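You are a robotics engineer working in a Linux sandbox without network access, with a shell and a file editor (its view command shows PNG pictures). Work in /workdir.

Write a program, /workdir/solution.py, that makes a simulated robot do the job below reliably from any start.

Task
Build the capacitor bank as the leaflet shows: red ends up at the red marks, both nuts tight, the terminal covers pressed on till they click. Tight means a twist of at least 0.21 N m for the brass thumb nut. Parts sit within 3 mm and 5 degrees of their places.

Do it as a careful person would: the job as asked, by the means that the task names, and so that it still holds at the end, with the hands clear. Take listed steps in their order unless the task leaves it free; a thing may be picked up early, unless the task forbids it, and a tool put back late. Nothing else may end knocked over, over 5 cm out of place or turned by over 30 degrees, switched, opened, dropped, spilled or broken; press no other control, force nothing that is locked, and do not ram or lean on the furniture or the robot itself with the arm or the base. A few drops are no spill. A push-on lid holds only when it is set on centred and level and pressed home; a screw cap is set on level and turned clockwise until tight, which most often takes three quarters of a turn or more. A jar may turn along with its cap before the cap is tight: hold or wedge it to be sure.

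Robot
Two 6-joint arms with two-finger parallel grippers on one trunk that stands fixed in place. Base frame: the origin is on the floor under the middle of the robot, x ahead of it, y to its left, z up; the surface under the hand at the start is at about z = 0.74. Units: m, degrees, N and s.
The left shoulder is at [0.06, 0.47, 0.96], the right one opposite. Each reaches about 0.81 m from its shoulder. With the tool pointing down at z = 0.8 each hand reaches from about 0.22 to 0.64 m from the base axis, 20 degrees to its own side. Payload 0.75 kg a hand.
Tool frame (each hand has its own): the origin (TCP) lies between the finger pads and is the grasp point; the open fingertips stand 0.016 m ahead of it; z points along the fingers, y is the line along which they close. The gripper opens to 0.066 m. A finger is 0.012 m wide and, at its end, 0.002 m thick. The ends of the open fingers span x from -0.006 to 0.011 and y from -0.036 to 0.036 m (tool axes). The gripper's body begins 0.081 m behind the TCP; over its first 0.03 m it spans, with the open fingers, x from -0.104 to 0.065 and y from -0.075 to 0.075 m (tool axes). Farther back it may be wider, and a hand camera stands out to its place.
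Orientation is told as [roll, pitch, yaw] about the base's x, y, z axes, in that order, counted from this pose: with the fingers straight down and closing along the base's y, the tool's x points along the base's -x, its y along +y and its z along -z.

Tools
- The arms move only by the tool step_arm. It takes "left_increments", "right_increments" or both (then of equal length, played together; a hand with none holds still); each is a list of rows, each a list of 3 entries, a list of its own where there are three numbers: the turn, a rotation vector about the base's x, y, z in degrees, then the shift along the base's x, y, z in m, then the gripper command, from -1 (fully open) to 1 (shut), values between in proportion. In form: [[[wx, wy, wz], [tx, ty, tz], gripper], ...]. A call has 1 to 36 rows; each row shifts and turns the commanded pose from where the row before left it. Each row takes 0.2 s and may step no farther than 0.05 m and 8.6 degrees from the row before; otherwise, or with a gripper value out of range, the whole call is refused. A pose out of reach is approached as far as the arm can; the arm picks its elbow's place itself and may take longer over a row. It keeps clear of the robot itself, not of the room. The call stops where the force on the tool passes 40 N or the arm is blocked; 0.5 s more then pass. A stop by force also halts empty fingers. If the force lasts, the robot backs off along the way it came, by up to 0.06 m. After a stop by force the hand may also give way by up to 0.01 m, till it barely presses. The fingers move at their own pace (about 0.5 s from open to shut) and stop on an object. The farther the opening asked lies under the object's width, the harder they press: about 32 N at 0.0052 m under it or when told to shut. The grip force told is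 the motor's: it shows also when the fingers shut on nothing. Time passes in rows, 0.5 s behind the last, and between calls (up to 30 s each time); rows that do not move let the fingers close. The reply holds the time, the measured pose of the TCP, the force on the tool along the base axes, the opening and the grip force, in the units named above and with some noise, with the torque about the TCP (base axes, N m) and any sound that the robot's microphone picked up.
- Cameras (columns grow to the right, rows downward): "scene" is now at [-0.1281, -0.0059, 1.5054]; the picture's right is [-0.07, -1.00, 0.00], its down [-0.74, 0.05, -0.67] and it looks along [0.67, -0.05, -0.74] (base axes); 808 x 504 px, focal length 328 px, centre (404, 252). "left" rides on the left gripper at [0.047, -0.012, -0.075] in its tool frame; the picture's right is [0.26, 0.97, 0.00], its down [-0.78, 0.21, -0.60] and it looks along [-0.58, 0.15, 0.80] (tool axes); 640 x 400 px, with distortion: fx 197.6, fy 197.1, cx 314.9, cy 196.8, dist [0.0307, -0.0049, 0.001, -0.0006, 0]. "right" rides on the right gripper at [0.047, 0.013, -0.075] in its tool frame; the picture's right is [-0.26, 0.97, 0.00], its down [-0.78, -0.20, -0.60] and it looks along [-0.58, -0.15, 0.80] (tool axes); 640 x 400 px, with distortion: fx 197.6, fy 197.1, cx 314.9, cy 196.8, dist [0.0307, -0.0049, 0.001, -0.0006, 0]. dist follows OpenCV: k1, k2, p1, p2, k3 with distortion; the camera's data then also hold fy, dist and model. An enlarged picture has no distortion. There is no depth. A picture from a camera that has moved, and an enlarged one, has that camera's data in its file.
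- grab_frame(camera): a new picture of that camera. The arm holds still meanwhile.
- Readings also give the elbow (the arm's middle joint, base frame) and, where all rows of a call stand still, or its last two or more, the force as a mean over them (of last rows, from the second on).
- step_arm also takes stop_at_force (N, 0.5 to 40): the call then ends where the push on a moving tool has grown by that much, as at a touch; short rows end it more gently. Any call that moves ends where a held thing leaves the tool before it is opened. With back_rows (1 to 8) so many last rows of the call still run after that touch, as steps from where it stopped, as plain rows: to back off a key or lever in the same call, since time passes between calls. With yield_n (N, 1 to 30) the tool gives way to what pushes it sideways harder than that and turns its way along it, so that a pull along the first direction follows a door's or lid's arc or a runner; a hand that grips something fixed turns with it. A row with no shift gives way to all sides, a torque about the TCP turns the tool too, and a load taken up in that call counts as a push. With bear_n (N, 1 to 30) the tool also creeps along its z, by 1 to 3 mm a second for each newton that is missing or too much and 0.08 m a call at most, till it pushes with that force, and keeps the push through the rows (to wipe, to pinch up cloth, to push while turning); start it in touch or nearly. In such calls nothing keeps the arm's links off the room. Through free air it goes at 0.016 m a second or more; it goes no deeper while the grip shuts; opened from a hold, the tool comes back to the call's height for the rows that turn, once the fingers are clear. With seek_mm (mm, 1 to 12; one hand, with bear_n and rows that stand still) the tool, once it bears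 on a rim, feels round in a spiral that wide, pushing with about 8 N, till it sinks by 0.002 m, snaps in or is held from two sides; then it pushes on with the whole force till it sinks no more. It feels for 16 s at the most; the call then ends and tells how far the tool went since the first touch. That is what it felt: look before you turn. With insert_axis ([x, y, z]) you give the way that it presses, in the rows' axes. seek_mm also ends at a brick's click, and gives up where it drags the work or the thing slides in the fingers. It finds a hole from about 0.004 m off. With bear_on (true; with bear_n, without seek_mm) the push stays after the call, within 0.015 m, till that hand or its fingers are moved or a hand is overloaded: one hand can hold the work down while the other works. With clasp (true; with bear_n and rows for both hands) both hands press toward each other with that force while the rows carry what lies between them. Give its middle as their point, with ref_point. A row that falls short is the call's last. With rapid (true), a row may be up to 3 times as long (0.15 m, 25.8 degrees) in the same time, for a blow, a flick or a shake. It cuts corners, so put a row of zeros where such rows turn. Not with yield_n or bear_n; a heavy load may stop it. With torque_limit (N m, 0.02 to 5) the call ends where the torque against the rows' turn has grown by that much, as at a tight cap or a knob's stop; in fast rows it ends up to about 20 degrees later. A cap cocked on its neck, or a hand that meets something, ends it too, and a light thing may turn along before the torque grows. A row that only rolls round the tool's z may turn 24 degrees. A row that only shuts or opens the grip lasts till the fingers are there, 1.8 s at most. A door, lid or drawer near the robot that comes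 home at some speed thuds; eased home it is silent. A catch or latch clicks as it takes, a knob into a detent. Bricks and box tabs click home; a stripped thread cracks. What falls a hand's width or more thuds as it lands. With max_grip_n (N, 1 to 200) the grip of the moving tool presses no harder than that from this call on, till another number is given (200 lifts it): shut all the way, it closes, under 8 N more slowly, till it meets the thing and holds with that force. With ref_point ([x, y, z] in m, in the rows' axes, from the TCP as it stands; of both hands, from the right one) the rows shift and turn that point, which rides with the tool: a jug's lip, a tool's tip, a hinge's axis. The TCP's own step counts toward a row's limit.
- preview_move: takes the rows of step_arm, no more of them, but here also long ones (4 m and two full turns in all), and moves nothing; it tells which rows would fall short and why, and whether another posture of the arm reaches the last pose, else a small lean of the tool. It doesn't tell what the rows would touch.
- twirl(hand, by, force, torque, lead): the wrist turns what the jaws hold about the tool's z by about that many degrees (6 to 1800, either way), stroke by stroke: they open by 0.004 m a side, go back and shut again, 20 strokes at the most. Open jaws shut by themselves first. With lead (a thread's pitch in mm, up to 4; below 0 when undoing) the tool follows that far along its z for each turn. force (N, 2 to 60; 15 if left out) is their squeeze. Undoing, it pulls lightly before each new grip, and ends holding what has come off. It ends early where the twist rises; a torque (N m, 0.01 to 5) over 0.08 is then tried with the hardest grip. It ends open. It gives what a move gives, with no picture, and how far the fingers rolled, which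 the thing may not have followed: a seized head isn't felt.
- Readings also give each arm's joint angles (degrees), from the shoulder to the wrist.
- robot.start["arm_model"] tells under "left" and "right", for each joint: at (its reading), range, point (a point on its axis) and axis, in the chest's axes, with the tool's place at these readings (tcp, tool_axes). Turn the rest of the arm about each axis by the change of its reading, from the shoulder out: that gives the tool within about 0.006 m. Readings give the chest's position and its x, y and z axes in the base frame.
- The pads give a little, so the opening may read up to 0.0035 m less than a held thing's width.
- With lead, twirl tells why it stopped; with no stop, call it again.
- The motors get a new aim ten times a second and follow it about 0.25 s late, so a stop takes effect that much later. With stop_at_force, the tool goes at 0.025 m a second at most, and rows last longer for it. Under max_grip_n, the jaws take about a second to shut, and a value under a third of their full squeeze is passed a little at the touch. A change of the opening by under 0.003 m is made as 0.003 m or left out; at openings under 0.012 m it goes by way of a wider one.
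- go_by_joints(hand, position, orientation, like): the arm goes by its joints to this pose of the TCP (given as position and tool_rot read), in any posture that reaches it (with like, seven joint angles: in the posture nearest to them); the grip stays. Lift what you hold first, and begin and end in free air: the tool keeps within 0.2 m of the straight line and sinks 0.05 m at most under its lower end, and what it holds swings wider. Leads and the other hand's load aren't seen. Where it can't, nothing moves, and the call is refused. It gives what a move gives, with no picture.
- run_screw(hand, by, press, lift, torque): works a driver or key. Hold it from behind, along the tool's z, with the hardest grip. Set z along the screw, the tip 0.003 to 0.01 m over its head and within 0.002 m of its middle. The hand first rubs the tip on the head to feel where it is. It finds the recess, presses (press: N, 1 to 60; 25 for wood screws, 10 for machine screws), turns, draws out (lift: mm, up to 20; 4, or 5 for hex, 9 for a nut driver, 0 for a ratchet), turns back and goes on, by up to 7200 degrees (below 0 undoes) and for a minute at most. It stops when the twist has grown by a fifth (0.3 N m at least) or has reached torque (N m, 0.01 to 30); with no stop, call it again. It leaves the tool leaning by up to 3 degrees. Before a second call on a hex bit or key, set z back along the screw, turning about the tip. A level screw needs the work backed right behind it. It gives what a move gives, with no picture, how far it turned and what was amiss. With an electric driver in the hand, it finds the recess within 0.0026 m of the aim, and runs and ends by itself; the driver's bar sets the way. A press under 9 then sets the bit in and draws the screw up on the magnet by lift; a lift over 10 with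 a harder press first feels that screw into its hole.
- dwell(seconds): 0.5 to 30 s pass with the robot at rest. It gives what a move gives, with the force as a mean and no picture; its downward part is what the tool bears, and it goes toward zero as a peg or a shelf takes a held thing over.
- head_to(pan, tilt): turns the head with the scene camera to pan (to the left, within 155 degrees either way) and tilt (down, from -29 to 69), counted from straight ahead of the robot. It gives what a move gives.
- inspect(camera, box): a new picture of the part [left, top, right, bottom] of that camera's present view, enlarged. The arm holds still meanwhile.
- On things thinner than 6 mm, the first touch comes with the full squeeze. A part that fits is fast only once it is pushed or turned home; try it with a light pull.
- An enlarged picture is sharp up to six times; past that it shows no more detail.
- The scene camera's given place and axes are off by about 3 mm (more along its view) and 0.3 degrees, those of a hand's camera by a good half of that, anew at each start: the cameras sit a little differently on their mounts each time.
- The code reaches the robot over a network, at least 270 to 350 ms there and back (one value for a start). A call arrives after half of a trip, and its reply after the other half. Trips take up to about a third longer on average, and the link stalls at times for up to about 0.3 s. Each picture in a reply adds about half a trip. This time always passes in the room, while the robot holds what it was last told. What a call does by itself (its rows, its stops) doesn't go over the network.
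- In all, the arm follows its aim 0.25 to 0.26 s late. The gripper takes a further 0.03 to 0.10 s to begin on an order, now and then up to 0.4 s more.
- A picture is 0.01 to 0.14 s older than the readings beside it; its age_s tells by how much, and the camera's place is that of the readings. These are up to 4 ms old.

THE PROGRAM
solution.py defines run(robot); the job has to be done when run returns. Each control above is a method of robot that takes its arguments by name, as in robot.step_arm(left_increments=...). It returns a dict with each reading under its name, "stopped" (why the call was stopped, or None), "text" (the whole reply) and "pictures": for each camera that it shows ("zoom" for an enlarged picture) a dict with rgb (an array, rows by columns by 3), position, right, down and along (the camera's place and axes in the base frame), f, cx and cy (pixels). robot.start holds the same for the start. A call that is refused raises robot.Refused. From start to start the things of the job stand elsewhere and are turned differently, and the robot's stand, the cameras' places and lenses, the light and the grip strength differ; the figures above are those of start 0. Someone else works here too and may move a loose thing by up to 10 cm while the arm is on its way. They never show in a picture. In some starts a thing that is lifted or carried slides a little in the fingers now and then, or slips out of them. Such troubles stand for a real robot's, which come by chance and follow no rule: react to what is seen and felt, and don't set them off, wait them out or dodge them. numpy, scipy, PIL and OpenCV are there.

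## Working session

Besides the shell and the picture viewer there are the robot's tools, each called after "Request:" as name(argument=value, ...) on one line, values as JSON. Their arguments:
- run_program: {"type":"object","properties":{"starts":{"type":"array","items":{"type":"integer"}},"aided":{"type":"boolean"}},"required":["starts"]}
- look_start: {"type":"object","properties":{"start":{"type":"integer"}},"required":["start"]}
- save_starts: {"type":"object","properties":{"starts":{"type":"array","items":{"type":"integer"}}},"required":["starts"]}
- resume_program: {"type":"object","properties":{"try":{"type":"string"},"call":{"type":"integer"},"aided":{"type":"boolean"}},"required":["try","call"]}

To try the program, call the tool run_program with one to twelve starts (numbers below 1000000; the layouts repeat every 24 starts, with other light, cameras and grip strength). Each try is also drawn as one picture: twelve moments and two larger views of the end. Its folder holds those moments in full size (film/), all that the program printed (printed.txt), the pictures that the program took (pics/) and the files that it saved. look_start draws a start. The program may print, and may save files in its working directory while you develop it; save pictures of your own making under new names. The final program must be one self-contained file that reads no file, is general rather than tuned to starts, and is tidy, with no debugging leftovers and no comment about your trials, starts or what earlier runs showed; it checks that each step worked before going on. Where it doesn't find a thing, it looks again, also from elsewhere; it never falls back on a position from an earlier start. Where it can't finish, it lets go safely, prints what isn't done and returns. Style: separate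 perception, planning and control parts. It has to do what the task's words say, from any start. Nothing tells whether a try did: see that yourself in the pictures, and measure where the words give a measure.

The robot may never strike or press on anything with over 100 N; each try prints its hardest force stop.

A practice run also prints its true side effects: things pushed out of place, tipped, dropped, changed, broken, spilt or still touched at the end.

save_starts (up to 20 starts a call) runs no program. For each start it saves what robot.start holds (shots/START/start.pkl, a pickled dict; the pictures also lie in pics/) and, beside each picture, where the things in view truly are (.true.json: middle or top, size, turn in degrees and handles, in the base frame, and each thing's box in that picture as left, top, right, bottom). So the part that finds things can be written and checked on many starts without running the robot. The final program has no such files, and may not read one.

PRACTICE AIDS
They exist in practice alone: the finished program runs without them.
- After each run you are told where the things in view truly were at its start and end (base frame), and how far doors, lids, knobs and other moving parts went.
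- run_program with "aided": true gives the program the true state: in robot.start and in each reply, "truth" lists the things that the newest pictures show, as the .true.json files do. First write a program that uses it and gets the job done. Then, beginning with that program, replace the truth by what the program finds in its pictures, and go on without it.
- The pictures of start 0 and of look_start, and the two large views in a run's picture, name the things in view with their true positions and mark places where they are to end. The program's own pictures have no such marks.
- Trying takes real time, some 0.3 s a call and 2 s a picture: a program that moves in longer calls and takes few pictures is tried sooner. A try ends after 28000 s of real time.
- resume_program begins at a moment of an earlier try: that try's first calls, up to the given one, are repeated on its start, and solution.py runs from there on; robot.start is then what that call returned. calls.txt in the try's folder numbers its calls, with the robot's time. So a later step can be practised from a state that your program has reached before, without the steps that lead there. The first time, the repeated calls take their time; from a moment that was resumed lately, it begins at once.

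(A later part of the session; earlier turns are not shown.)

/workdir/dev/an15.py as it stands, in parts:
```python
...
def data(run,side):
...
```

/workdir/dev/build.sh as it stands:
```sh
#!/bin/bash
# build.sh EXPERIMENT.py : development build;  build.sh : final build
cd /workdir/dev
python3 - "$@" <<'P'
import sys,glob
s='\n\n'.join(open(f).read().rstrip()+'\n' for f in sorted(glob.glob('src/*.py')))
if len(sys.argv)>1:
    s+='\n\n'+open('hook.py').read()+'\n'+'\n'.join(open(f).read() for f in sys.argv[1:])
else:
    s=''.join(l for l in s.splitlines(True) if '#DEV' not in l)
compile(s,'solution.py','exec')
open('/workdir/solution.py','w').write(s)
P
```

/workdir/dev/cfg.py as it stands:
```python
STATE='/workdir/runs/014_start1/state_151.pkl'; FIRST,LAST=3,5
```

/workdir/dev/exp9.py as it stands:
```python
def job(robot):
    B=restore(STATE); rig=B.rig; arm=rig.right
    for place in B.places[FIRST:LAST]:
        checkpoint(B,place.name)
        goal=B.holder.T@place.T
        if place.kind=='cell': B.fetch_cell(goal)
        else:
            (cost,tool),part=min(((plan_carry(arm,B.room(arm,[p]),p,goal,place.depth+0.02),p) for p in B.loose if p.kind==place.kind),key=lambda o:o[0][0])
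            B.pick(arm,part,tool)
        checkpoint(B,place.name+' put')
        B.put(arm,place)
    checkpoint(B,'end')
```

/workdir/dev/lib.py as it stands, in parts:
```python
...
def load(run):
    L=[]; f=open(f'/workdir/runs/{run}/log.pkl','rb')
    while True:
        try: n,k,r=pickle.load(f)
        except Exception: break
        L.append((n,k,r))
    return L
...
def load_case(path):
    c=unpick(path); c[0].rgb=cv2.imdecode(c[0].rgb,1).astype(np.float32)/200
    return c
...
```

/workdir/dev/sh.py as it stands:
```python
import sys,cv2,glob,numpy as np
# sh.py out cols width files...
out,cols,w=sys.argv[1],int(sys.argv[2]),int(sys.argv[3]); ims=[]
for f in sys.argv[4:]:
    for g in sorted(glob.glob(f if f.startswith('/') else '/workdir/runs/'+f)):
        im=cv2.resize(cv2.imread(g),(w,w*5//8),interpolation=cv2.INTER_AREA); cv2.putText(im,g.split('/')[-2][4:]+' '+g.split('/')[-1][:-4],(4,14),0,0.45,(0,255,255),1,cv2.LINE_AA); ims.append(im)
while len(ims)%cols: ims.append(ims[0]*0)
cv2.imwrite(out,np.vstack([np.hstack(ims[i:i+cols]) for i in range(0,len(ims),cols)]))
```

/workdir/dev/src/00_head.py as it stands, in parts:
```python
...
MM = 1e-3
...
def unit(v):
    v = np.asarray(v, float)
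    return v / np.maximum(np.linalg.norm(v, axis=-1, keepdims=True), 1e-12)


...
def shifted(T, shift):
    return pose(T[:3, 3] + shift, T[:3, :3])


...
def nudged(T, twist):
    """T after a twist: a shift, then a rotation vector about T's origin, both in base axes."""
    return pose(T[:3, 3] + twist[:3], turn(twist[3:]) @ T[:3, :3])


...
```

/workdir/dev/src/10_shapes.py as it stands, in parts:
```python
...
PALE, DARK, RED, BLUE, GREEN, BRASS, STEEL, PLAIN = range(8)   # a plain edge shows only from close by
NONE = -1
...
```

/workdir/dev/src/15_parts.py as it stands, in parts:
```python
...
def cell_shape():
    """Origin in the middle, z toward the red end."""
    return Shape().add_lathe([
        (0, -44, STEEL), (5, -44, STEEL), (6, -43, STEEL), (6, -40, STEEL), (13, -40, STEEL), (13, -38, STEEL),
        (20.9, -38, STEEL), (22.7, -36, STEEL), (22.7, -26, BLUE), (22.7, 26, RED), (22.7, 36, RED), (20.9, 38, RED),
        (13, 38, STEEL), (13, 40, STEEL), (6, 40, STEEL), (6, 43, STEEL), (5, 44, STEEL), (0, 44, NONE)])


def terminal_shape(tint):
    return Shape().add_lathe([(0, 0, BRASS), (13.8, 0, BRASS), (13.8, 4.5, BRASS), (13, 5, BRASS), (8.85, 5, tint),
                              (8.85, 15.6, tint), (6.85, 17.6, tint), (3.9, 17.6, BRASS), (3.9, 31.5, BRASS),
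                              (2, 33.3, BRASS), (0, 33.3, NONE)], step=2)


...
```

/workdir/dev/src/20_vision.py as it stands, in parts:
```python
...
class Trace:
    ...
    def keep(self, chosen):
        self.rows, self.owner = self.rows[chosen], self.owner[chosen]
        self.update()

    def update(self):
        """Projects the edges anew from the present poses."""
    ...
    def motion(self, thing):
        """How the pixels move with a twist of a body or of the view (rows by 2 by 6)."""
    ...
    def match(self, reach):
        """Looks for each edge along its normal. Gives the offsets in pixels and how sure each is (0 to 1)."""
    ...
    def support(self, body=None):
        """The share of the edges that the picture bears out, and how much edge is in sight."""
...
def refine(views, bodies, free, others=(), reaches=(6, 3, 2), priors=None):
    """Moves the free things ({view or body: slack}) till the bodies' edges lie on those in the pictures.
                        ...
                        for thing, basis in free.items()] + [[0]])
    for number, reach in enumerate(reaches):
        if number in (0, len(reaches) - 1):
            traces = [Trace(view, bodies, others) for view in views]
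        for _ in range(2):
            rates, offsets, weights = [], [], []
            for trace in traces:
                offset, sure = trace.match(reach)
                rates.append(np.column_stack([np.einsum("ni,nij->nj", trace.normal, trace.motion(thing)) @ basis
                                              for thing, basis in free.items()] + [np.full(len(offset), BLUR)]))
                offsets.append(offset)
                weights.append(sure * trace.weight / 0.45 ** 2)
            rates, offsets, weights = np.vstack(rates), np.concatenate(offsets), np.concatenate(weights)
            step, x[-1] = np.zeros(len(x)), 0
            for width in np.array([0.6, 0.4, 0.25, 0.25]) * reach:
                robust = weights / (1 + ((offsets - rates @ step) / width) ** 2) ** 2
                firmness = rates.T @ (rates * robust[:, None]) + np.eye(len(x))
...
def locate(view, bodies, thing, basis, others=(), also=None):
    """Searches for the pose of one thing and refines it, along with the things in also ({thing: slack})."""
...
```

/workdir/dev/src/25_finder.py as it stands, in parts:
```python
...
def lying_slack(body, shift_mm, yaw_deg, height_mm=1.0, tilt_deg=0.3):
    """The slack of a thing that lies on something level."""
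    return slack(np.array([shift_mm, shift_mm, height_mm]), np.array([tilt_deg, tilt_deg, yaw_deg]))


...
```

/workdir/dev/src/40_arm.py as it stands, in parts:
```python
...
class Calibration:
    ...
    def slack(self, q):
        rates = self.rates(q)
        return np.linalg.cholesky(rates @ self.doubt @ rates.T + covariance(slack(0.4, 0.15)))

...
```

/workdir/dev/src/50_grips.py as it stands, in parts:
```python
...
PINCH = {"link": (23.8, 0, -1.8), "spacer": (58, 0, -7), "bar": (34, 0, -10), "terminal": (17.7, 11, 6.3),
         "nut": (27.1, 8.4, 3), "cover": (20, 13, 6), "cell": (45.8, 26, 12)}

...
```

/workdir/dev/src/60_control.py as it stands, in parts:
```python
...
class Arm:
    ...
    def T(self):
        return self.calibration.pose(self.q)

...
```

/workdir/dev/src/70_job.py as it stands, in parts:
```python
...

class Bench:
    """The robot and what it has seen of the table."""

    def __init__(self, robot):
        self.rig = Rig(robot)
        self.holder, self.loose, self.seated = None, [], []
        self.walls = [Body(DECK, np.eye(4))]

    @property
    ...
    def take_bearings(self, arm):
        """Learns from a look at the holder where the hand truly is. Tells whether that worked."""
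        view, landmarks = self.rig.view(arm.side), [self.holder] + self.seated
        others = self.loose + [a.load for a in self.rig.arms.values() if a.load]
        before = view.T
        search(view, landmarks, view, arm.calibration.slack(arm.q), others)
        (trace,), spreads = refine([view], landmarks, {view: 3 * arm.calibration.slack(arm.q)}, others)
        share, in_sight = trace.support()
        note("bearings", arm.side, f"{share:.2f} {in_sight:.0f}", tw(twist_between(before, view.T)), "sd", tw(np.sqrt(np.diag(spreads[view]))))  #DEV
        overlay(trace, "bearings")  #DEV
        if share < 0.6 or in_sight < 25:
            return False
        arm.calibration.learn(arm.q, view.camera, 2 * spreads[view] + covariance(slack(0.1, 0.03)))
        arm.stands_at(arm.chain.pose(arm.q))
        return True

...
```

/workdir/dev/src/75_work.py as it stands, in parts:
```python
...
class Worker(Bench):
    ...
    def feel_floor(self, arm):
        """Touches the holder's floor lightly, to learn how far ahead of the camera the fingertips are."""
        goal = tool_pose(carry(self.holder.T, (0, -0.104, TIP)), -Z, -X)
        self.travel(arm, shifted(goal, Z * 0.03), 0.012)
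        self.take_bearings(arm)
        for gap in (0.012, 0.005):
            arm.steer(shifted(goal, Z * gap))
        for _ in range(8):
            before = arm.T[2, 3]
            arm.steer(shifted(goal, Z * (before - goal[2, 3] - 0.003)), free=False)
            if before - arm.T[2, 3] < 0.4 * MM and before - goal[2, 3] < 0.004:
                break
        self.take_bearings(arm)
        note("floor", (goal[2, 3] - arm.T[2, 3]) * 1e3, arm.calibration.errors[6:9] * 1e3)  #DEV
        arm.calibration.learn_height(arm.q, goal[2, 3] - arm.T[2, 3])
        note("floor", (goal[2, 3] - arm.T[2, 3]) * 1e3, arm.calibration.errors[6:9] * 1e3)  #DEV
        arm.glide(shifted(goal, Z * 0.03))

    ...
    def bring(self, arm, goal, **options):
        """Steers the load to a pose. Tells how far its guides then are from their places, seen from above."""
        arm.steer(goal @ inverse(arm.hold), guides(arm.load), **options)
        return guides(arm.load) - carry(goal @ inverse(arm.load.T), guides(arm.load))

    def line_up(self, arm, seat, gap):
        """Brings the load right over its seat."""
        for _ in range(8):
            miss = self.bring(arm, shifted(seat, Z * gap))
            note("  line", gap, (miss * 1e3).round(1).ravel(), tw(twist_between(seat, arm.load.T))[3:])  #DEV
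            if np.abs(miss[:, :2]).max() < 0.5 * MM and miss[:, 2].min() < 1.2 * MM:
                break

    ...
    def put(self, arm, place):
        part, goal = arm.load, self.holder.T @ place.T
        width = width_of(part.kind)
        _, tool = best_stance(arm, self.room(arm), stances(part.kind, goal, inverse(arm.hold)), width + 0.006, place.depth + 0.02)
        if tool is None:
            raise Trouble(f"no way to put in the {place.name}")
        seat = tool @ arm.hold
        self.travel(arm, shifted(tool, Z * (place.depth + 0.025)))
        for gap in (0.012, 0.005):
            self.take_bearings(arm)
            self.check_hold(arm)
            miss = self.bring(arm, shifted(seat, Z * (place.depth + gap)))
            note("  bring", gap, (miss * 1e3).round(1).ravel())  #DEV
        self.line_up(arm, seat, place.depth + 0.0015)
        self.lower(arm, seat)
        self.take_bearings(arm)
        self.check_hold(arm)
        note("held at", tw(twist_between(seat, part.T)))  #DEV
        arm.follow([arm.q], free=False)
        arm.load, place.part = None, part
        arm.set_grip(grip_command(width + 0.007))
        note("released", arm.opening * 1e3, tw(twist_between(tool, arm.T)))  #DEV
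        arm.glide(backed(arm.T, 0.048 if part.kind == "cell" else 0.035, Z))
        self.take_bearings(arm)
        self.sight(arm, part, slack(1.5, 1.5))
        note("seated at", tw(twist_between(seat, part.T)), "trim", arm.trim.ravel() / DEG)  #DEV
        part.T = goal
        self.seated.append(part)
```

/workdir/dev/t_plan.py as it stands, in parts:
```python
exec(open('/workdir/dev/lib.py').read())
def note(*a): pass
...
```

Request:
resume_program(try="014_start1", call=151)

```text
start 1: the program ran to its end; ended at 475 s after 101 calls; force stops 0; side effects: none; picture: runs/017_start1/film.png
truly, at the start (base frame, m): capacitor cell middle [0.312, 0.274, 0.763], turned 149.0 degrees; capacitor cell middle [0.471, 0.228, 0.792], turned 74.0 degrees; capacitor cell middle [0.384, 0.044, 0.763], turned 109.0 degrees; capacitor cell middle [0.395, 0.152, 0.792], turned 102.0 degrees; capacitor cell middle [0.678, 0.145, 0.763], turned -29.0 degrees; capacitor cell middle [0.547, 0.228, 0.792], turned 130.0 degrees; link bar middle [0.329, -0.117, 0.756], turned 5.0 degrees; link bar middle [0.333, -0.168, 0.756], turned 2.0 degrees; link bar middle [0.337, -0.22, 0.756], turned 4.0 degrees; link bar middle [0.341, -0.272, 0.756], turned 6.0 degrees; link bar middle [0.344, -0.324, 0.756], turned 3.0 degrees; cell spacer middle [0.565, -0.13, 0.759], turned -93.0 degrees; clamp bar middle [0.642, -0.134, 0.761], turned -93.0 degrees; red terminal middle [0.665, -0.42, 0.756], turned -38.0 degrees; white terminal middle [0.575, -0.433, 0.756], turned 63.0 degrees; red terminal cover middle [0.505, -0.394, 0.751], turned 80.0 degrees
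truly, at the end (base frame, m): capacitor cell middle [0.47, -0.052, 0.799], turned 150.0 degrees; capacitor cell middle [0.471, 0.002, 0.799], turned -124.0 degrees; capacitor cell middle [0.384, 0.044, 0.763], turned 109.0 degrees; capacitor cell middle [0.395, 0.152, 0.792], turned 102.0 degrees; capacitor cell middle [0.678, 0.145, 0.763], turned -29.0 degrees; capacitor cell middle [0.547, 0.228, 0.792], turned 130.0 degrees; link bar middle [0.471, -0.025, 0.756], turned 90.0 degrees; link bar middle [0.472, -0.233, 0.756], turned 90.0 degrees; link bar middle [0.471, -0.129, 0.756], turned 90.0 degrees; link bar middle [0.34, -0.272, 0.756], turned 7.0 degrees; link bar middle [0.344, -0.324, 0.756], turned 4.0 degrees; cell spacer middle [0.565, -0.13, 0.759], turned -93.0 degrees; clamp bar middle [0.642, -0.134, 0.761], turned -93.0 degrees; white terminal middle [0.575, -0.433, 0.756], turned 63.0 degrees; red terminal cover middle [0.505, -0.394, 0.751], turned 80.0 degrees; brass thumb nut middle [0.427, -0.432, 0.746], turned -71.0 degrees
```

```bash
cd /workdir/dev; ./nt 017_start1; python3 sh.py /tmp/a.jpg 4 420 '017_start1/o0*sight*'
```

```text
[151] ===== cell 1 t=0 real=0
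[151] fetch 0.0007470549999122877 left [0.47 0.23 0.79]
[152] travel left 1 [-0.6 -1 -0.3 0 0.4 0.2] q [-29.22 29.92 81.93 -3.5 69.68 6.31]
[153] bearings left 0.00 0 [0 0 0 0 0 0]
[154] sight cell 0.77 380 [-0.2 0.1 -0.5 -0.3 0.3 0.4]
[155] down 0.018 [1.3 0.9 0.5 0 -0.1 0.2]
[156] sight cell 0.78 383 [0.1 -0.2 -0.7 0 0 2.2]
[157] down 0.007 [-0.1 -2.1 1.5 0 -0.1 -0.4]
[158] down 0.002 [-0.2 1.5 -0.4 -0.1 0.2 0.2]
[159] down 0 [1.1 1 0.2 -0.3 -0.1 0.2]
[160] again [0.6 0.1 -0.1 -0.3 -0.1 0.3]
[161] grasp cell 45.199999999999996 [-9.4 6.8 0.2] [-0.1 -0.7 0.2 -0.3 -0.1 0.2]
[163] sight cell 0.77 367 [-0.6 -0.6 -1.2 0 -0.1 0]
[164] travel right 2 [1.8 -0.3 -1 0.5 -0.5 0] q [29.71 24.34 122.56 95.07 66.51 64.73]
[166] travel left 2 [0.1 -0.9 -1 -0.6 -0.8 0.2] q [-45.08 39.12 116.25 -137.03 74.58 -107.83]
[167] sight cell 0.86 366 [0.1 0.5 -0.1 0.1 0 0.1]
[169] sight cell 0.80 369 [-1.4 -1.1 2.3 0 0 -0.2]
[170] down 0.018 [-0.9 0.1 0.8 -0.1 -0.3 0.2]
[171] sight cell 0.80 353 [-0.2 0.6 -0.2 0.3 0 0]
[172] down 0.007 [-0.4 -0.5 0.1 0 0.1 0.2]
[173] down 0.002 [-0.4 0.1 0.1 0.4 0.3 -0.1]
[174] down 0 [0.9 1.1 0.3 0.2 -0.1 -0.1]
[175] again [1.5 1.1 -0.7 -0.2 -0.4 0]
[176] again [1.3 0.8 0.5 0.4 0 -0.6]
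[177] again [0.6 0.3 -1 0.1 0 -0.6]
[178] grasp cell 44.699999999999996 [1.6 1.3 -0.5] [0.3 0.4 -1 0 0 -0.4]
[179] passed [-1.4 -0.4 -0.8 -0.2 -0.5 -0.2] [-0.9 0.3 -4.9 -0.2 -0.2 0.2] [-1.8 3.3 4.6] [0.6 0.5 -0.4]
[181] sight cell 0.83 362 [-1.1 1.1 -1.5 0.3 0 0.1]
[182] travel left 2 [-1.3 0.2 2.1 0.8 -1.1 0.7] q [10.59 -34.27 116.03 -2.93 98.45 8.07]
[182] ===== cell 1 put t=359 real=65
[183] travel right 3 [0.6 -2.8 -3.9 -0.6 0.3 -1] q [49.11 49.32 53.76 -2.95 59.55 4.18]
[184] bearings right 0.93 164 [0 -0.8 -0.3 -0.1 0.2 0]
[185] sight cell 0.73 367 [0.1 0.1 0 0.2 0 0]
[186] bring 0.012 [-1.1 -2.1 -1.4]
[187] bearings right 1.00 151 [0.4 0.1 -0.2 0 0.3 0]
[188] sight cell 0.73 367 [0 0 0 0 0 0]
[189] bring 0.005 [-1 -0.7 -2.5]
[190] line 0.0095 [0.3 0 1.2] [-0.2 -0.1 0.1]
[191] line 0.0095 [0.1 0.1 0.9] [-0.2 0 0]
[192] lower 0 [0 0] [-0.7 0.2 5.3 0 -0.1 0.1] [-10.6 -12 0.5]
[193] lower 0 [0.4 -0.2] [0 -0.6 0.4 -0.2 0.1 -0.2] [-13.2 -12.7 1.4]
[194] lower 0 [0.4 0.3] [0.4 1.6 0.3 0.2 -0.2 -0.2] [-1.9 -2.3 5.9]
[195] bearings right 0.97 159 [0.1 -0.6 0.2 0.3 -0.1 0.2]
[196] sight cell 0.74 355 [-0.2 -0.3 0 -0.8 0.7 0]
[196] held at [0.3 1.3 0.5 -0.5 0.5 -0.2]
[198] released 52.5 [1.3 3 1.1 0.5 -0.5 -0.3]
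[200] bearings right 0.66 186 [-0.1 -0.3 -0.2 0 -0.1 0]
[201] sight cell 0.69 394 [-0.7 -0.5 0.3 0.6 -0.6 0.9]
[201] seated at [-0.3 1.1 0.6 0.2 -0.2 0.7] trim [-0.15 -0.43 -0.02 0.1 -0.47 0.14 0.04 -0.4 0.16 0.1 -0.47 0.14]
[201] ===== cell 2 t=387 real=101
[201] fetch 5.082570750484605 left [0.32 0.27 0.76]
[202] travel left 1 [-0.6 2.7 0.5 0.3 0.2 0.1] q [-35.76 11.14 123.38 -3.43 47.25 -7.14]
[203] bearings left 0.97 18 [-0.7 -0.5 1.2 -0.4 0.2 0.5]
[204] sight cell 0.63 296 [0.5 -0.5 -0.5 -0.2 -0.3 -0.3]
[205] down 0.018 [-1 -1 -0.4 0 -0.1 -0.1]
[206] sight cell 0.81 295 [-0.1 -0.1 -1 0.3 0.4 0]
[207] down 0.007 [0.9 1.5 1.4 -0.1 -0.3 0.4]
[208] down 0.002 [-0.1 -0.2 -0.1 -0.2 -0.3 0.1]
[209] down 0 [0.2 -0.8 0.7 -0.3 -0.3 0]
[210] grasp cell 45.199999999999996 [-3.1 2 7.2] [0.3 -0.3 -0.1 -0.2 -0.4 0.1]
[212] sight cell 0.79 264 [-0.4 -0.6 -0.1 -0.2 -0.4 -0.6]
[213] travel right 1 [0.6 0.5 1.3 0.2 -0.3 0.3] q [52.15 18.98 91.73 20.47 39.35 69.89]
[214] travel left 2 [3 1 -2.6 -0.4 -0.7 -0.5] q [-32.81 41.85 78.47 -61.93 77.45 -85.83]
[215] sight cell 0.84 260 [0 0 0 0 0.1 0.1]
[217] sight cell 0.78 375 [-1.7 -1.4 3.9 0.5 -0.2 -0.1]
[218] down 0.018 [-0.4 0.8 1.1 0.1 0 0]
[219] sight cell 0.73 353 [0.3 0.1 -0.4 0.2 0.2 0.2]
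[220] down 0.007 [0 -0.5 -0.1 -0.1 -0.2 0]
[221] down 0.002 [-0.3 -0.8 0.1 0.1 0.2 0.1]
[222] down 0 [0.1 -0.2 0.9 0.2 0.2 0.1]
[223] grasp cell 45.199999999999996 [-9.1 -15.4 2.2] [0.6 0.3 0.4 0 -0.2 0]
[224] passed [1.4 0.1 0.2 0.2 -0.7 -0.3] [5 0.5 -2 -0.7 -0.6 -0.3] [1.9 -1.5 1.1] [-6.8 -10 0.2]
[226] sight cell 0.79 369 [0.2 0.2 -0.6 -0.1 0 0]
[227] travel left 1 [-1.7 -2.1 -1.7 -0.1 -0.1 0.1] q [10.7 -33.74 116.43 -3.67 98.69 8.66]
[227] ===== cell 2 put t=438 real=143
[228] travel right 2 [0.9 -3.7 -4.4 -1 -0.1 -1] q [44.76 48.53 53.38 0.28 71.09 -16.21]
[229] bearings right 0.96 139 [-0.3 0.3 -0.8 0.1 -0.1 -0.1]
[230] sight cell 0.76 372 [0 0.1 -0.1 0 -0.1 0]
[231] bring 0.012 [2 -3.5 -1.5]
[232] bearings right 0.91 146 [-0.1 -0.1 0.2 0.1 -0.1 0]
[233] sight cell 0.79 372 [0 -0.1 0.2 0 0 0]
[234] bring 0.005 [1.5 -1.1 -0.9]
[235] line 0.0095 [-1.1 -0.3 -2.5] [-0.1 0.2 -0.1]
[236] line 0.0095 [-1.2 -0.1 -2.7] [-0.1 0.3 0]
[237] line 0.0095 [-0.4 1.8 -2.2] [0.1 -0.1 0.1]
[238] line 0.0095 [-0.3 2 -2.2] [0.2 0 0.1]
[239] line 0.0095 [-0.3 1.9 -2.1] [0.2 -0.1 0.2]
[240] line 0.0095 [-0.4 2 -1.9] [0.5 0.2 0]
[241] line 0.0095 [-0.2 1.6 -2.1] [0.5 0.2 0]
[242] line 0.0095 [0.4 -0.7 -2.3] [-0.1 0 0.2]
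[243] lower 0 [0 0] [-0.5 -1.4 3.6 -0.3 0.3 0.1] [-15.1 -14.5 -0.7]
[244] lower 0 [0.4 1] [-0.8 -0.9 0.4 -0.4 0.2 0.1] [-18.5 -19.7 0.1]
[245] lower 0 [1 1.6] [0.2 1.5 0 -0.2 0 0.2] [-14.5 -13.8 1.9]
[246] bearings right 0.91 157 [0.3 -0.1 0 0 0.1 -0.1]
[247] sight cell 0.79 362 [0 -0.2 -0.1 -0.5 0.2 0]
[247] held at [0.2 1.4 0 -0.7 0.3 0.1]
[249] released 53.1 [0.3 0.3 0.1 -0.5 0.3 0.2]
[251] bearings right 0.60 235 [-0.3 -0.6 0 0.2 -0.1 0]
[252] sight cell 0.78 387 [-1 -1.3 0.6 1.3 -0.4 -3.5]
[252] seated at [-0.7 -1.2 0.8 0.3 0 -3.2] trim [-0.37 -0.31 0.05 0.22 -0.03 -0.12 0.12 -0.39 -0.08 0.22 -0.03 -0.12]
[252] ===== end t=473 real=194
```

View /tmp/a.jpg

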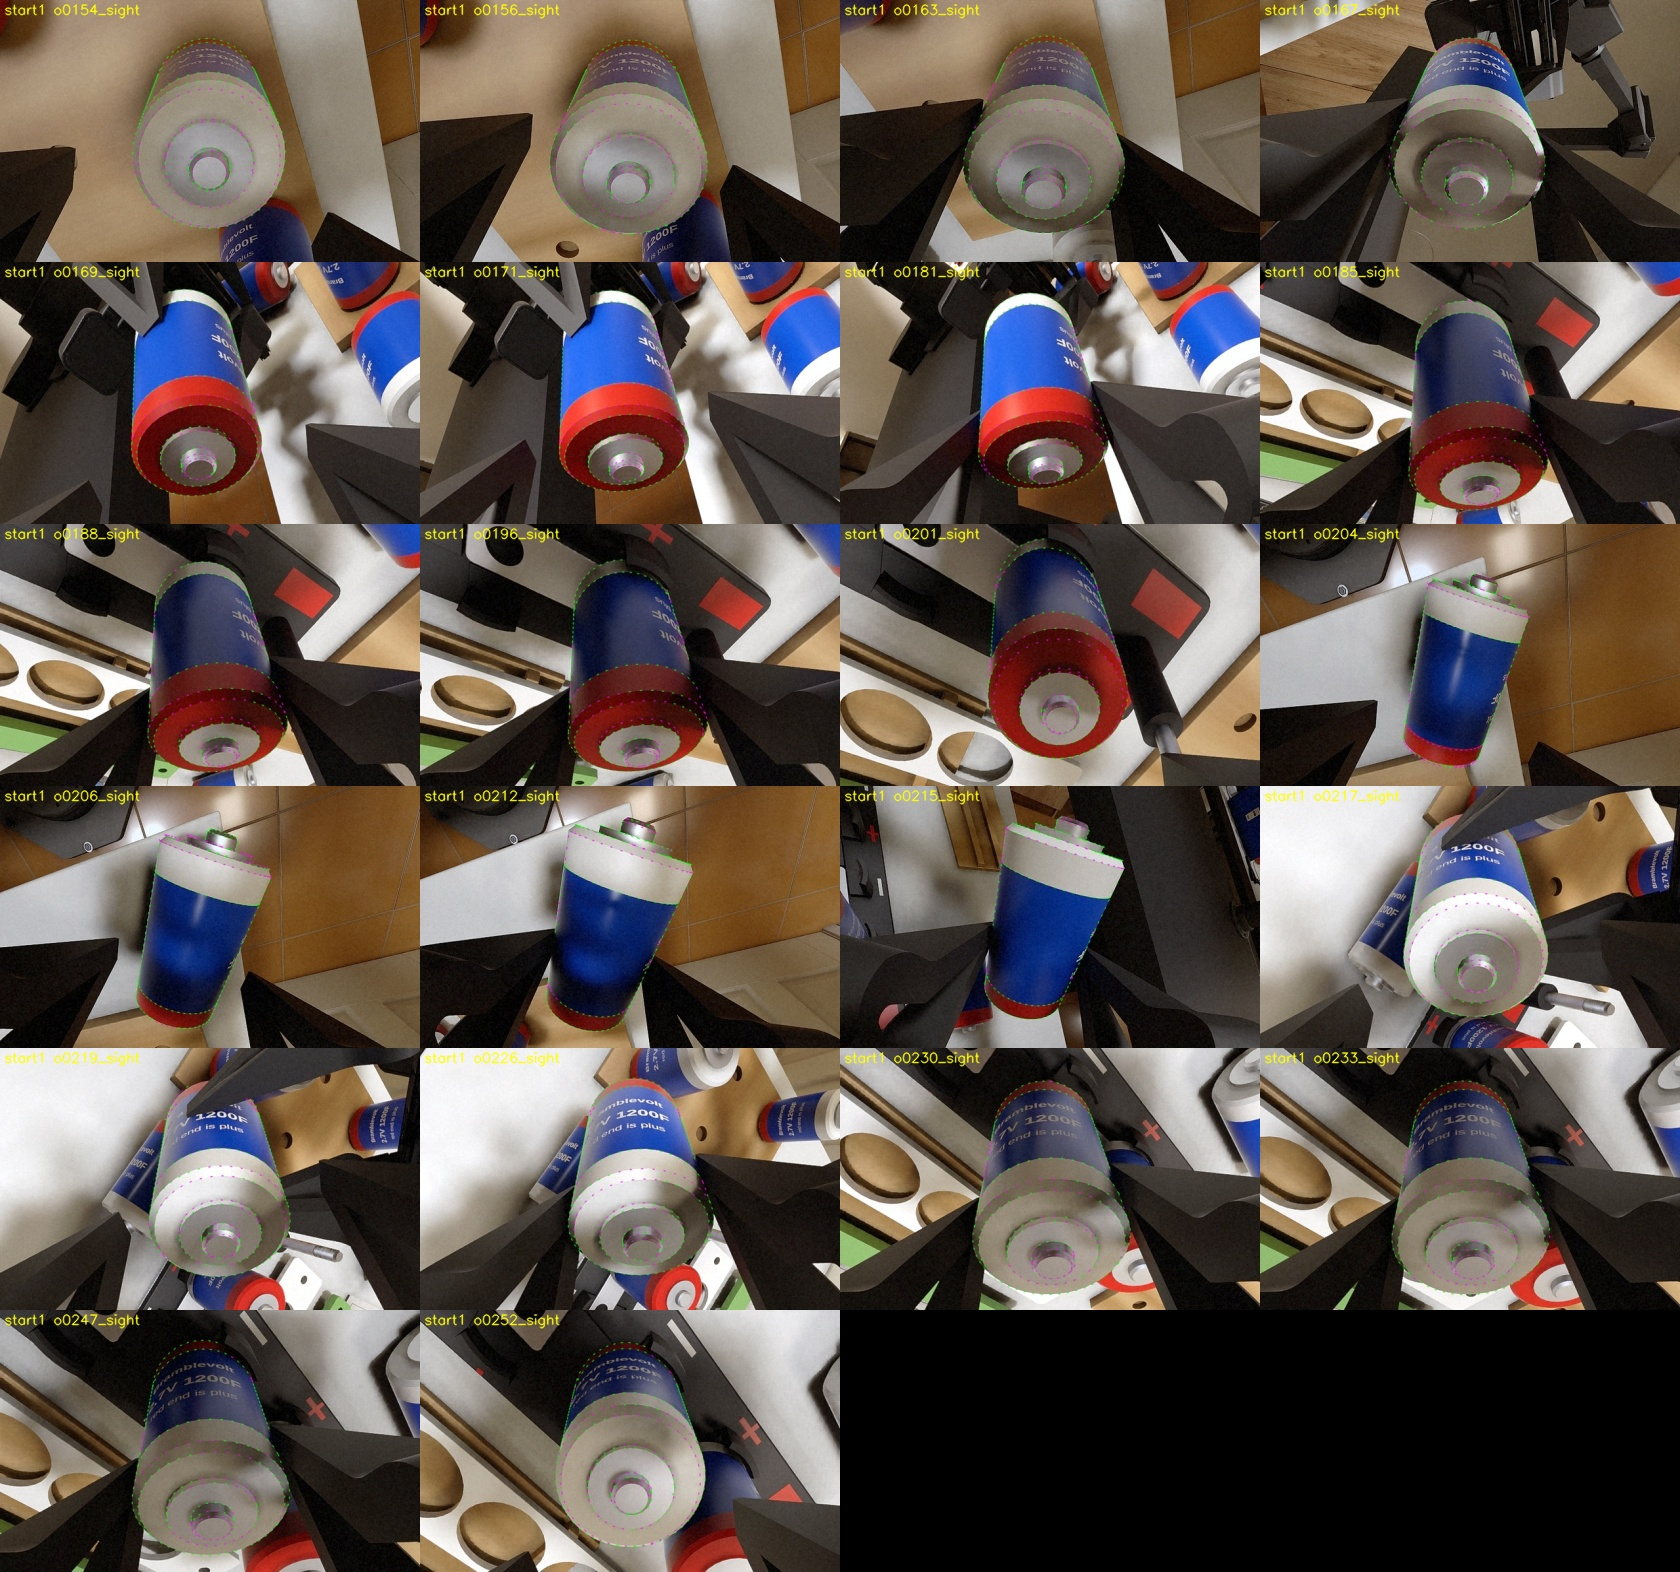

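```bash
cd /workdir/dev; cat > fitlathe.py <<'P'
# fitlathe.py GLOB [r z fixed ring] : fits the rings of a lathe shape to saved close-ups
exec(open('/workdir/dev/lib.py').read())
files=sorted(f for g in sys.argv[1].split(',') for f in glob.glob('/workdir/runs/'+g)); sym='cell' in sys.argv[1]
fixr=float(sys.argv[2]); data=[]
for f in files:
    v,part,basis,others=load_case(f)
    tr,_=locate(v,[part],part,basis,others)
    (tr,),_=refine([v],[part],{part:slack(3,3)},others,reaches=(4,3))
    if tr.support()[0]>0.5: data.append((v,part,tr,tr.rows.copy()))
def ring(rows):
    r=np.linalg.norm(rows[:,:2],axis=1)*1e3; z=rows[:,2]*1e3; fl=np.abs(rows[:,5])>0.9
    return [(round(a,1),None if f else round(abs(b) if sym else b,1)) for a,b,f in zip(r,z,fl)]
rings=sorted({k for d in data for k in ring(d[3]) if k[1] is not None},key=lambda k:(k[1],k[0])); radii=sorted({k[0] for k in rings}); zs=sorted({k[1] for k in rings})
n=len(radii)+len(zs); x=np.zeros(n)
for it,reach in enumerate([6,5,4,3,3,2.5,2.5,2.5]):
    H=np.zeros((n,n)); g=np.zeros(n); keep=[]; res=[]
    for v,part,tr,rows0 in data:
        ks=ring(rows0); D=np.zeros((len(ks),3,n)); out=unit(rows0[:,:3]*(1,1,0))
        for i,(r,z) in enumerate(ks):
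            D[i,:,radii.index(r)]=out[i]*MM
            if z is not None: D[i,2,len(radii)+zs.index(z)]=MM*(np.sign(rows0[i,2]) if sym else 1)
        tr.rows=rows0.copy(); tr.rows[:,:3]+=D@x; tr.update(); off,sure=tr.match(reach)
        M=np.einsum('ni,nij->nj',tr.normal,tr.motion(part)); A=np.einsum('ni,ij,njk->nk',M[:,:3],part.T[:3,:3],D); Bm=M@slack(3,3)
        w=sure/(1+(off/(0.35*reach))**2)**2/0.5**2
        N=np.linalg.inv(Bm.T@(Bm*w[:,None])+np.eye(6)); C=A.T@(Bm*w[:,None]); b=Bm.T@(w*off)
        H+=A.T@(A*w[:,None])-C@N@C.T; g+=A.T@(w*off)-C@N@b; keep.append((part,N,C,b)); res+=list(off[sure>.3])
    P=np.eye(n)*1.0; t=np.zeros(n); k=int(np.argmin(np.abs(np.array(radii)-fixr))); P[k,k]=1e7; t[k]=fixr-radii[k]
    if not sym: P[len(radii),len(radii)]=1e7
    dx=np.linalg.solve(H+P,g+P@(t-x)); x+=dx
    for part,N,C,b in keep: part.T=nudged(part.T,slack(3,3)@(N@(b-C.T@dx)))
    print('median',np.median(np.abs(res)).round(2),end=' ')
sd=np.sqrt(np.diag(np.linalg.inv(H+P)))
print('\nn',len(data)); print('radii',[f'{a}->{a+d:.2f}±{s:.2f}' for a,d,s in zip(radii,x,sd)]); print('z',[f'{a}->{a+d:.2f}±{s:.2f}' for a,d,s in zip(zs,x[len(radii):],sd[len(radii):])])
P
python3 fitlathe.py '017_start1/c*cell.pkl' 23
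```

```text
median 0.44 median 0.17 median 0.17 median 0.14 median 0.14 median 0.13 median 0.13 median 0.13 
n 22
radii ['5.0->4.79±0.01', '6.0->6.01±0.01', '13.0->13.00±0.01', '20.9->20.97±0.01', '22.7->23.00±0.00']
z ['26.0->25.91±0.02', '36.0->35.93±0.03', '38.0->37.96±0.03', '40.0->39.98±0.03', '43.0->43.25±0.04', '44.0->44.47±0.03']
```

```bash
cd /workdir/dev; python3 - <<'P'
p='src/15_parts.py'; s=open(p).read()
a=s.index('''        (0, -44, STEEL)'''); b=s.index('def terminal_shape')
s=s[:a]+'''        (0, -44.5, STEEL), (4.8, -44.5, STEEL), (6, -43.3, STEEL), (6, -40, STEEL), (13, -40, STEEL), (13, -38, STEEL),
        (21, -38, STEEL), (23, -36, STEEL), (23, -26, BLUE), (23, 26, RED), (23, 36, RED), (21, 38, RED),
        (13, 38, STEEL), (13, 40, STEEL), (6, 40, STEEL), (6, 43.3, STEEL), (4.8, 44.5, STEEL), (0, 44.5, NONE)])


'''+s[b:]
open(p,'w').write(s)
P
sed -i 's/"cell": (45.8, 26, 12)/"cell": (46, 26, 12)/' src/50_grips.py; cat an11.py; python3 an11.py 017_start1 77 96
```

```text
exec(open('/workdir/dev/lib.py').read())
L=load(sys.argv[1]); a,b=int(sys.argv[2]),int(sys.argv[3]); side=sys.argv[4] if len(sys.argv)>4 else 'right'
ch=Chain((0.06,-0.47 if side=='right' else 0.47,0.96)); last=None
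for i,(n,k,r) in enumerate(L):
    if side+'_position' not in r: continue
    T=read_pose(r,side); q=ch.joints(T)
    if n=='step_arm' and side+'_increments' in k and a<=i<=b:
        C=ch.pose(last)
        for w,t,g in k[side+'_increments']: C=nudged(C,np.r_[t,np.array(w)*DEG])
        tau=ch.rates(q).T@np.r_[r[side+'_force'],r[side+'_ft_torque']]
        f=lambda v:' '.join(f'{x:5.2f}' for x in v)
        if np.abs(q-last).max()<8*DEG: print(i,len(k[side+'_increments']),'c',f((ch.joints(C)-last)/DEG),'| m',f((q-last)/DEG),'| t',' '.join(f'{x:4.1f}' for x in tau[:3]),f(tau[3:]))
        else: print(i,'far',np.sign(q-last).astype(int),'| t',f(tau))
    last=q
77 far [-1  1 -1 -1  1 -1] | t  0.83 -1.26 -0.19  0.17  0.62  0.02
80 3 c  0.19  0.68  0.65  0.35 -1.50 -0.48 | m -0.03  0.66  0.59  0.11 -1.43 -0.37 | t  0.1 -2.3 -2.6 -0.08 -1.11  0.01
83 3 c  0.01  0.44  0.48  0.32 -1.03 -0.35 | m  0.06  0.49  0.39  0.35 -1.11 -0.46 | t -0.0 -2.2 -1.8 -0.10 -0.47  0.00
84 2 c -0.30  0.19  0.23  0.49 -0.41 -0.46 | m -0.08  0.26  0.52  0.76 -0.56 -0.58 | t  0.7  1.2  3.0  0.10  2.15 -0.01
85 2 c  0.25 -1.31 -0.23 -0.12 -0.33  0.01 | m -0.03  0.06 -0.08  0.12  0.05 -0.17 | t -0.7  4.5  5.8 -0.25  3.34  0.03
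86 1 c -0.03  0.06 -0.09 -0.07 -0.08  0.01 | m  0.18  0.03 -0.12 -0.22 -0.29  0.17 | t -0.4 -0.6 -2.5 -0.06 -1.77  0.03
87 1 c -0.40  0.01 -0.08  0.43  0.15 -0.40 | m -0.10 -0.01  0.03  0.25 -0.05 -0.19 | t  0.7  1.9  0.9  0.12 -0.17  0.02
88 1 c  0.42  0.01  0.00 -0.46  0.12  0.36 | m  0.04 -0.05  0.08 -0.09 -0.06 -0.03 | t -0.2  2.1  1.3  0.06  0.16  0.02
89 2 c -0.57 -0.07  0.11  0.46  0.09 -0.38 | m -0.17  0.03 -0.07  0.44  0.07 -0.14 | t  1.5 -0.4 -2.6  0.49 -2.18 -0.00
90 1 c  0.39  0.06 -0.13 -0.35  0.19  0.20 | m -0.04 -0.02  0.08  0.01 -0.06 -0.05 | t -0.0  0.2 -2.3  0.27 -2.17  0.11
91 1 c -0.05 -0.02  0.08 -0.12  0.06  0.03 | m  0.02 -0.00 -0.01 -0.52  0.27  0.01 | t -0.2  1.9  0.9  0.04 -0.18  0.02
92 7 c  0.01  1.68  0.36  0.09 -0.35  0.06 | m  0.01  0.24  0.20 -0.01 -0.13  0.10 | t  0.3  2.7  5.5  0.00  3.69 -0.00
93 2 c  0.45  0.42 -0.57 -0.18 -0.39  0.17 | m  0.11  0.34 -0.03 -0.15 -0.25  0.16 | t -0.4  3.7  7.6 -0.15  5.45  0.00
94 2 c -0.32  0.54 -0.88  0.00 -0.02  0.00 | m  0.10  0.35 -0.56 -0.01 -0.11  0.01 | t  0.3  2.1  5.5  0.04  4.46  0.03
```

```bash
cd /workdir/dev; python3 - <<'P'
p='src/70_job.py'; s=open(p).read()
s=s.replace('''        (trace,), spreads = refine([view], landmarks, {view: 3 * arm.calibration.slack(arm.q)}, others)
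''','''        free = {view: 3 * arm.calibration.slack(arm.q), **{part: seat_slack(part) for part in self.seated}}
        (trace,), spreads = refine([view], landmarks, free, others, priors={part: part.seat for part in self.seated})
''')
s=s.replace('''class Bench:''','''def seat_slack(part):
    """The play of a part in its seat."""
    return lying_slack(part, 0.7, {"link": 1.0, "spacer": 0.2, "bar": 0.2}.get(part.kind, 0), 0.25,
                       {"spacer": 0.1, "bar": 0.1}.get(part.kind, 0.5))


class Bench:''')
open(p,'w').write(s)
p='src/75_work.py'; s=open(p).read()
s=s.replace('''        part.T = goal
        self.seated''','''        part.seat = seat
        self.seated''')
s=s.replace('''        for _ in range(8):
            miss = self.bring(arm, shifted(seat, Z * gap))''','''        for _ in range(5):
            miss = self.bring(arm, shifted(seat, Z * gap))''')
s=s.replace("if np.abs(miss[:, :2]).max() < 0.5 * MM and miss[:, 2].min() < 1.2 * MM:","if np.abs(miss[:, :2]).max() < 0.7 * MM and miss[:, 2].min() < 1.5 * MM:")
s=s.replace("self.line_up(arm, seat, place.depth + 0.0015)","self.line_up(arm, seat, place.depth + 0.002)")
open(p,'w').write(s)
s=open('exp9.py').read()
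s=s.replace("arm=rig.right\n","arm=rig.right\n    for b in B.seated:\n        if not hasattr(b,'seat'): b.seat=b.T\n")
open('exp9.py','w').write(s)
P
echo "STATE='/workdir/runs/017_start1/state_252.pkl'; FIRST,LAST=5,15" > cfg.py; ./build.sh cfg.py exp9.py; tail -1 ../runs/017_start1/calls.txt
```

```text
252 474.2 s inspect
```

Request:
resume_program(try="017_start1", call=252)

```text
start 1: the program ran to its end; ended at 671 s after 68 calls; force stops 0; side effects: none; picture: runs/018_start1/film.png
truly, at the start (base frame, m): capacitor cell middle [0.312, 0.274, 0.763], turned 149.0 degrees; capacitor cell middle [0.471, 0.228, 0.792], turned 74.0 degrees; capacitor cell middle [0.384, 0.044, 0.763], turned 109.0 degrees; capacitor cell middle [0.395, 0.152, 0.792], turned 102.0 degrees; capacitor cell middle [0.678, 0.145, 0.763], turned -29.0 degrees; capacitor cell middle [0.547, 0.228, 0.792], turned 130.0 degrees; link bar middle [0.329, -0.117, 0.756], turned 5.0 degrees; link bar middle [0.333, -0.168, 0.756], turned 2.0 degrees; link bar middle [0.337, -0.22, 0.756], turned 4.0 degrees; link bar middle [0.341, -0.272, 0.756], turned 6.0 degrees; link bar middle [0.344, -0.324, 0.756], turned 3.0 degrees; cell spacer middle [0.565, -0.13, 0.759], turned -93.0 degrees; clamp bar middle [0.642, -0.134, 0.761], turned -93.0 degrees; red terminal middle [0.665, -0.42, 0.756], turned -38.0 degrees; white terminal middle [0.575, -0.433, 0.756], turned 63.0 degrees; red terminal cover middle [0.505, -0.394, 0.751], turned 80.0 degrees
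truly, at the end (base frame, m): capacitor cell middle [0.47, -0.052, 0.799], turned 150.0 degrees; capacitor cell middle [0.471, 0.002, 0.799], turned -124.0 degrees; capacitor cell middle [0.384, 0.044, 0.763], turned 109.0 degrees; capacitor cell middle [0.471, -0.104, 0.799], turned 28.0 degrees; capacitor cell middle [0.678, 0.145, 0.763], turned -29.0 degrees; capacitor cell middle [0.547, 0.228, 0.792], turned 130.0 degrees; link bar middle [0.471, -0.025, 0.756], turned 90.0 degrees; link bar middle [0.472, -0.233, 0.756], turned 90.0 degrees; link bar middle [0.471, -0.13, 0.756], turned 90.0 degrees; link bar middle [0.34, -0.272, 0.756], turned 7.0 degrees; link bar middle [0.344, -0.324, 0.756], turned 4.0 degrees; cell spacer middle [0.565, -0.13, 0.759], turned -93.0 degrees; clamp bar middle [0.642, -0.134, 0.761], turned -93.0 degrees; red terminal middle [0.665, -0.42, 0.756], turned -38.0 degrees; white terminal middle [0.575, -0.433, 0.756], turned 63.0 degrees; red terminal cover middle [0.505, -0.394, 0.751], turned 80.0 degrees
```

```bash
cd /workdir/dev; ./nt 018_start1 | grep -vE "down|bring"; python3 sh.py /tmp/a.jpg 2 640 '018_start1/o031[5-9]*' '018_start1/o032*'
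```

```text
[252] ===== cell 3 t=0 real=0
[252] fetch 0.0007912008314501053 left [0.4 0.15 0.79]
[253] travel left 1 [0.3 1.5 3.8 0.1 0 -0.1] q [-41.92 26.37 87.07 -3.34 67.79 -6.46]
[254] bearings left 0.81 108 [-0.5 -0.1 2.3 0.2 0 0.4]
[255] sight cell 0.81 382 [0.8 -0.1 -0.6 -0.2 0.3 2.5]
[257] sight cell 0.71 387 [0 -0.3 -0.4 0 0 0]
[261] grasp cell 45.199999999999996 [3.5 -2.1 7.3] [-1.2 -0.6 -0.6 0 -0.2 0.1]
[263] sight cell 0.72 371 [-0.5 -0.5 0.4 0.3 -0.1 0]
[264] travel right 3 [2.4 -3.3 0.1 -0.2 -0.2 -0.5] q [26.25 33.8 120.83 110.43 75.13 22.37]
[265] travel left 3 [0 0.3 -5.1 1 -0.3 0.2] q [-39.05 43.71 105.23 -129.23 71.7 79.64]
[266] sight cell 0.80 370 [-0.1 0 0 0 0 -0.1]
[268] sight cell 0.82 377 [0.4 -1 -1.1 -0.1 0 0]
[270] sight cell 0.81 375 [-0.1 -0.3 0.4 -0.1 0 -0.1]
[274] grasp cell 44.699999999999996 [-6.3 -8.6 5.2] [0.4 0.9 0.4 0 0 -0.3]
[275] passed [1.3 -0.1 -6.5 0.5 -0.4 -0.3] [0.9 -0.5 -3.2 0.4 -0.5 0] [-4 3.2 4.4] [-6.1 -6.3 4.6]
[277] sight cell 0.84 371 [-0.1 0.2 0.7 0.1 0 -0.1]
[278] travel left 1 [-2.4 -0.7 -1.1 0.1 -0.4 -0.1] q [10.9 -34.14 116.93 -3.5 98.29 9.21]
[278] ===== cell 3 put t=532 real=52
[280] travel right 3 [1.3 -1.6 0 0 0 -1] q [41.15 43.26 62.27 0.05 71.41 -19.94]
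[281] bearings right 0.90 186 [0.6 1.4 0.5 -0.4 0.3 -0.2]
[282] sight cell 0.76 371 [0 0.1 0 0.1 0 0]
[284] bearings right 0.83 196 [0.6 0.6 -0.1 -0.4 0.3 -0.1]
[285] sight cell 0.74 371 [0 0 0 0 0 0]
[287] line 0.01 [0.2 1.1 -0.6] [0 -0.2 0.2]
[288] line 0.01 [0.1 1.1 -2] [0.1 -0.2 0.4]
[289] line 0.01 [-0.7 0.4 -1.8] [0 0 0.1]
[290] lower 0 [0 0] [0.4 1.1 7.2 0.1 -0.1 0] [-8.9 -8.3 0.8]
[291] lower 0 [-0.3 -0.7] [-0.7 -0.6 2.4 -0.2 0 0] [16.2 13.9 -0.9]
[292] lower 0 [0.2 -0.1] [-0.4 -0.7 -0.4 -0.2 0 0] [-14.7 -13.7 2.1]
[293] lower 0 [0.4 0.5] [0.5 0.1 -0.5 0 -0.2 -0.1] [-5.6 -5.5 4.3]
[294] bearings right 0.85 172 [0.3 0.2 0.1 -0.1 0.4 0.1]
[295] sight cell 0.74 360 [0 0 0 0 0 0]
[295] held at [0.3 0.4 -0.4 0 -0.2 0]
[297] released 53.6 [0.2 0.4 -0.2 -0.2 -0.1 0]
[299] bearings right 0.64 275 [0.2 0.1 0 -0.2 0 -0.2]
[300] sight cell 0.73 375 [-0.1 -0.1 -0.3 0.1 0.2 0.2]
[300] seated at [0.2 0.2 -0.6 0.1 0.1 0.2] trim [-0.17 -0.25 -0.2 0.28 0.04 -0.01 0.09 -0.36 0.09 0.28 0.04 -0.01]
[300] ===== cell 4 t=569 real=101
[300] fetch 5.151542943531657 left [0.39 0.04 0.76]
[301] ! step_arm None ['left hand out of reach, approached as far as the arm can: row 10 (row 10: joint 5 at its end (1 is at the shoulder); short by 0.01 m and 0.0 degre
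[302] travel left 2 [89 279 108.7 -3.1 4.7 53.9] q [-15.17 11.04 100.13 -7.87 60.05 23.95]
[303] bearings left 1.00 7 [-0.4 -0.6 0.3 -0.1 0 0]
[304] sight cell 0.78 435 [1.5 1.4 -0.7 0.1 0 0.1]
[307] sight cell 0.71 338 [-0.1 -0.7 -0.2 -0.2 0 0]
[315] again [92.1 260.8 93.8 -4.1 3.7 50]
[317] again [90.9 259.5 92.6 -4.5 3.4 49.8]
[319] again [90.9 258.3 92.7 -4.7 3.3 49.5]
[320] grasp cell 0.0 [7.2 -2.1 -4.3] [90.5 258.1 92.8 -4.7 3.3 49.5]
[320] Traceback (most recent call last):
 File "solution.py", line 1757, in run
 try: job(robot)
 ~~~^^^^^^^
 File "solution.py", line 1769, in job
 if place.kind=='cell': B.fetch_cell(goal)
 ~~~~~~~~~~~~^^^^^^
 File "solution.py", line 1635, in fetch_cell
 self.pick(arm, cell, tool)
 ~~~~~~~~~^^^^^^^^^^^^^^^^^
 File "solution.py", line 1599, in pick
 self.grasp(arm, part, inverse(part.T) @ tool, Z, lambda off: lying_slack(part, off, off, 0.15, 0.2))
 ~~~~~~~~~~^^^^^^^^^^^^^^^^^^^^^^^^^^^^^^^^^^^^^^^^^^^^^^^^^^^^^^^^^^^^^^^^^^^^^^^^^^^^^^^^^^^^^^^^^^
 File "solution.py", line 1592, in grasp
 raise Trouble(f"the fingers missed the {part.kind}")
<run_path>.Trouble: the fingers missed the cell
Traceback (most recent call last):
  File "/workdir/dev/sh.py", line 8, in <module>
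    cv2.imwrite(out,np.vstack([np.hstack(ims[i:i+cols]) for i in range(0,len(ims),cols)]))
                    ~~~~~~~~~^^^^^^^^^^^^^^^^^^^^^^^^^^^^^^^^^^^^^^^^^^^^^^^^^^^^^^^^^^^^
ValueError: need at least one array to concatenate
```

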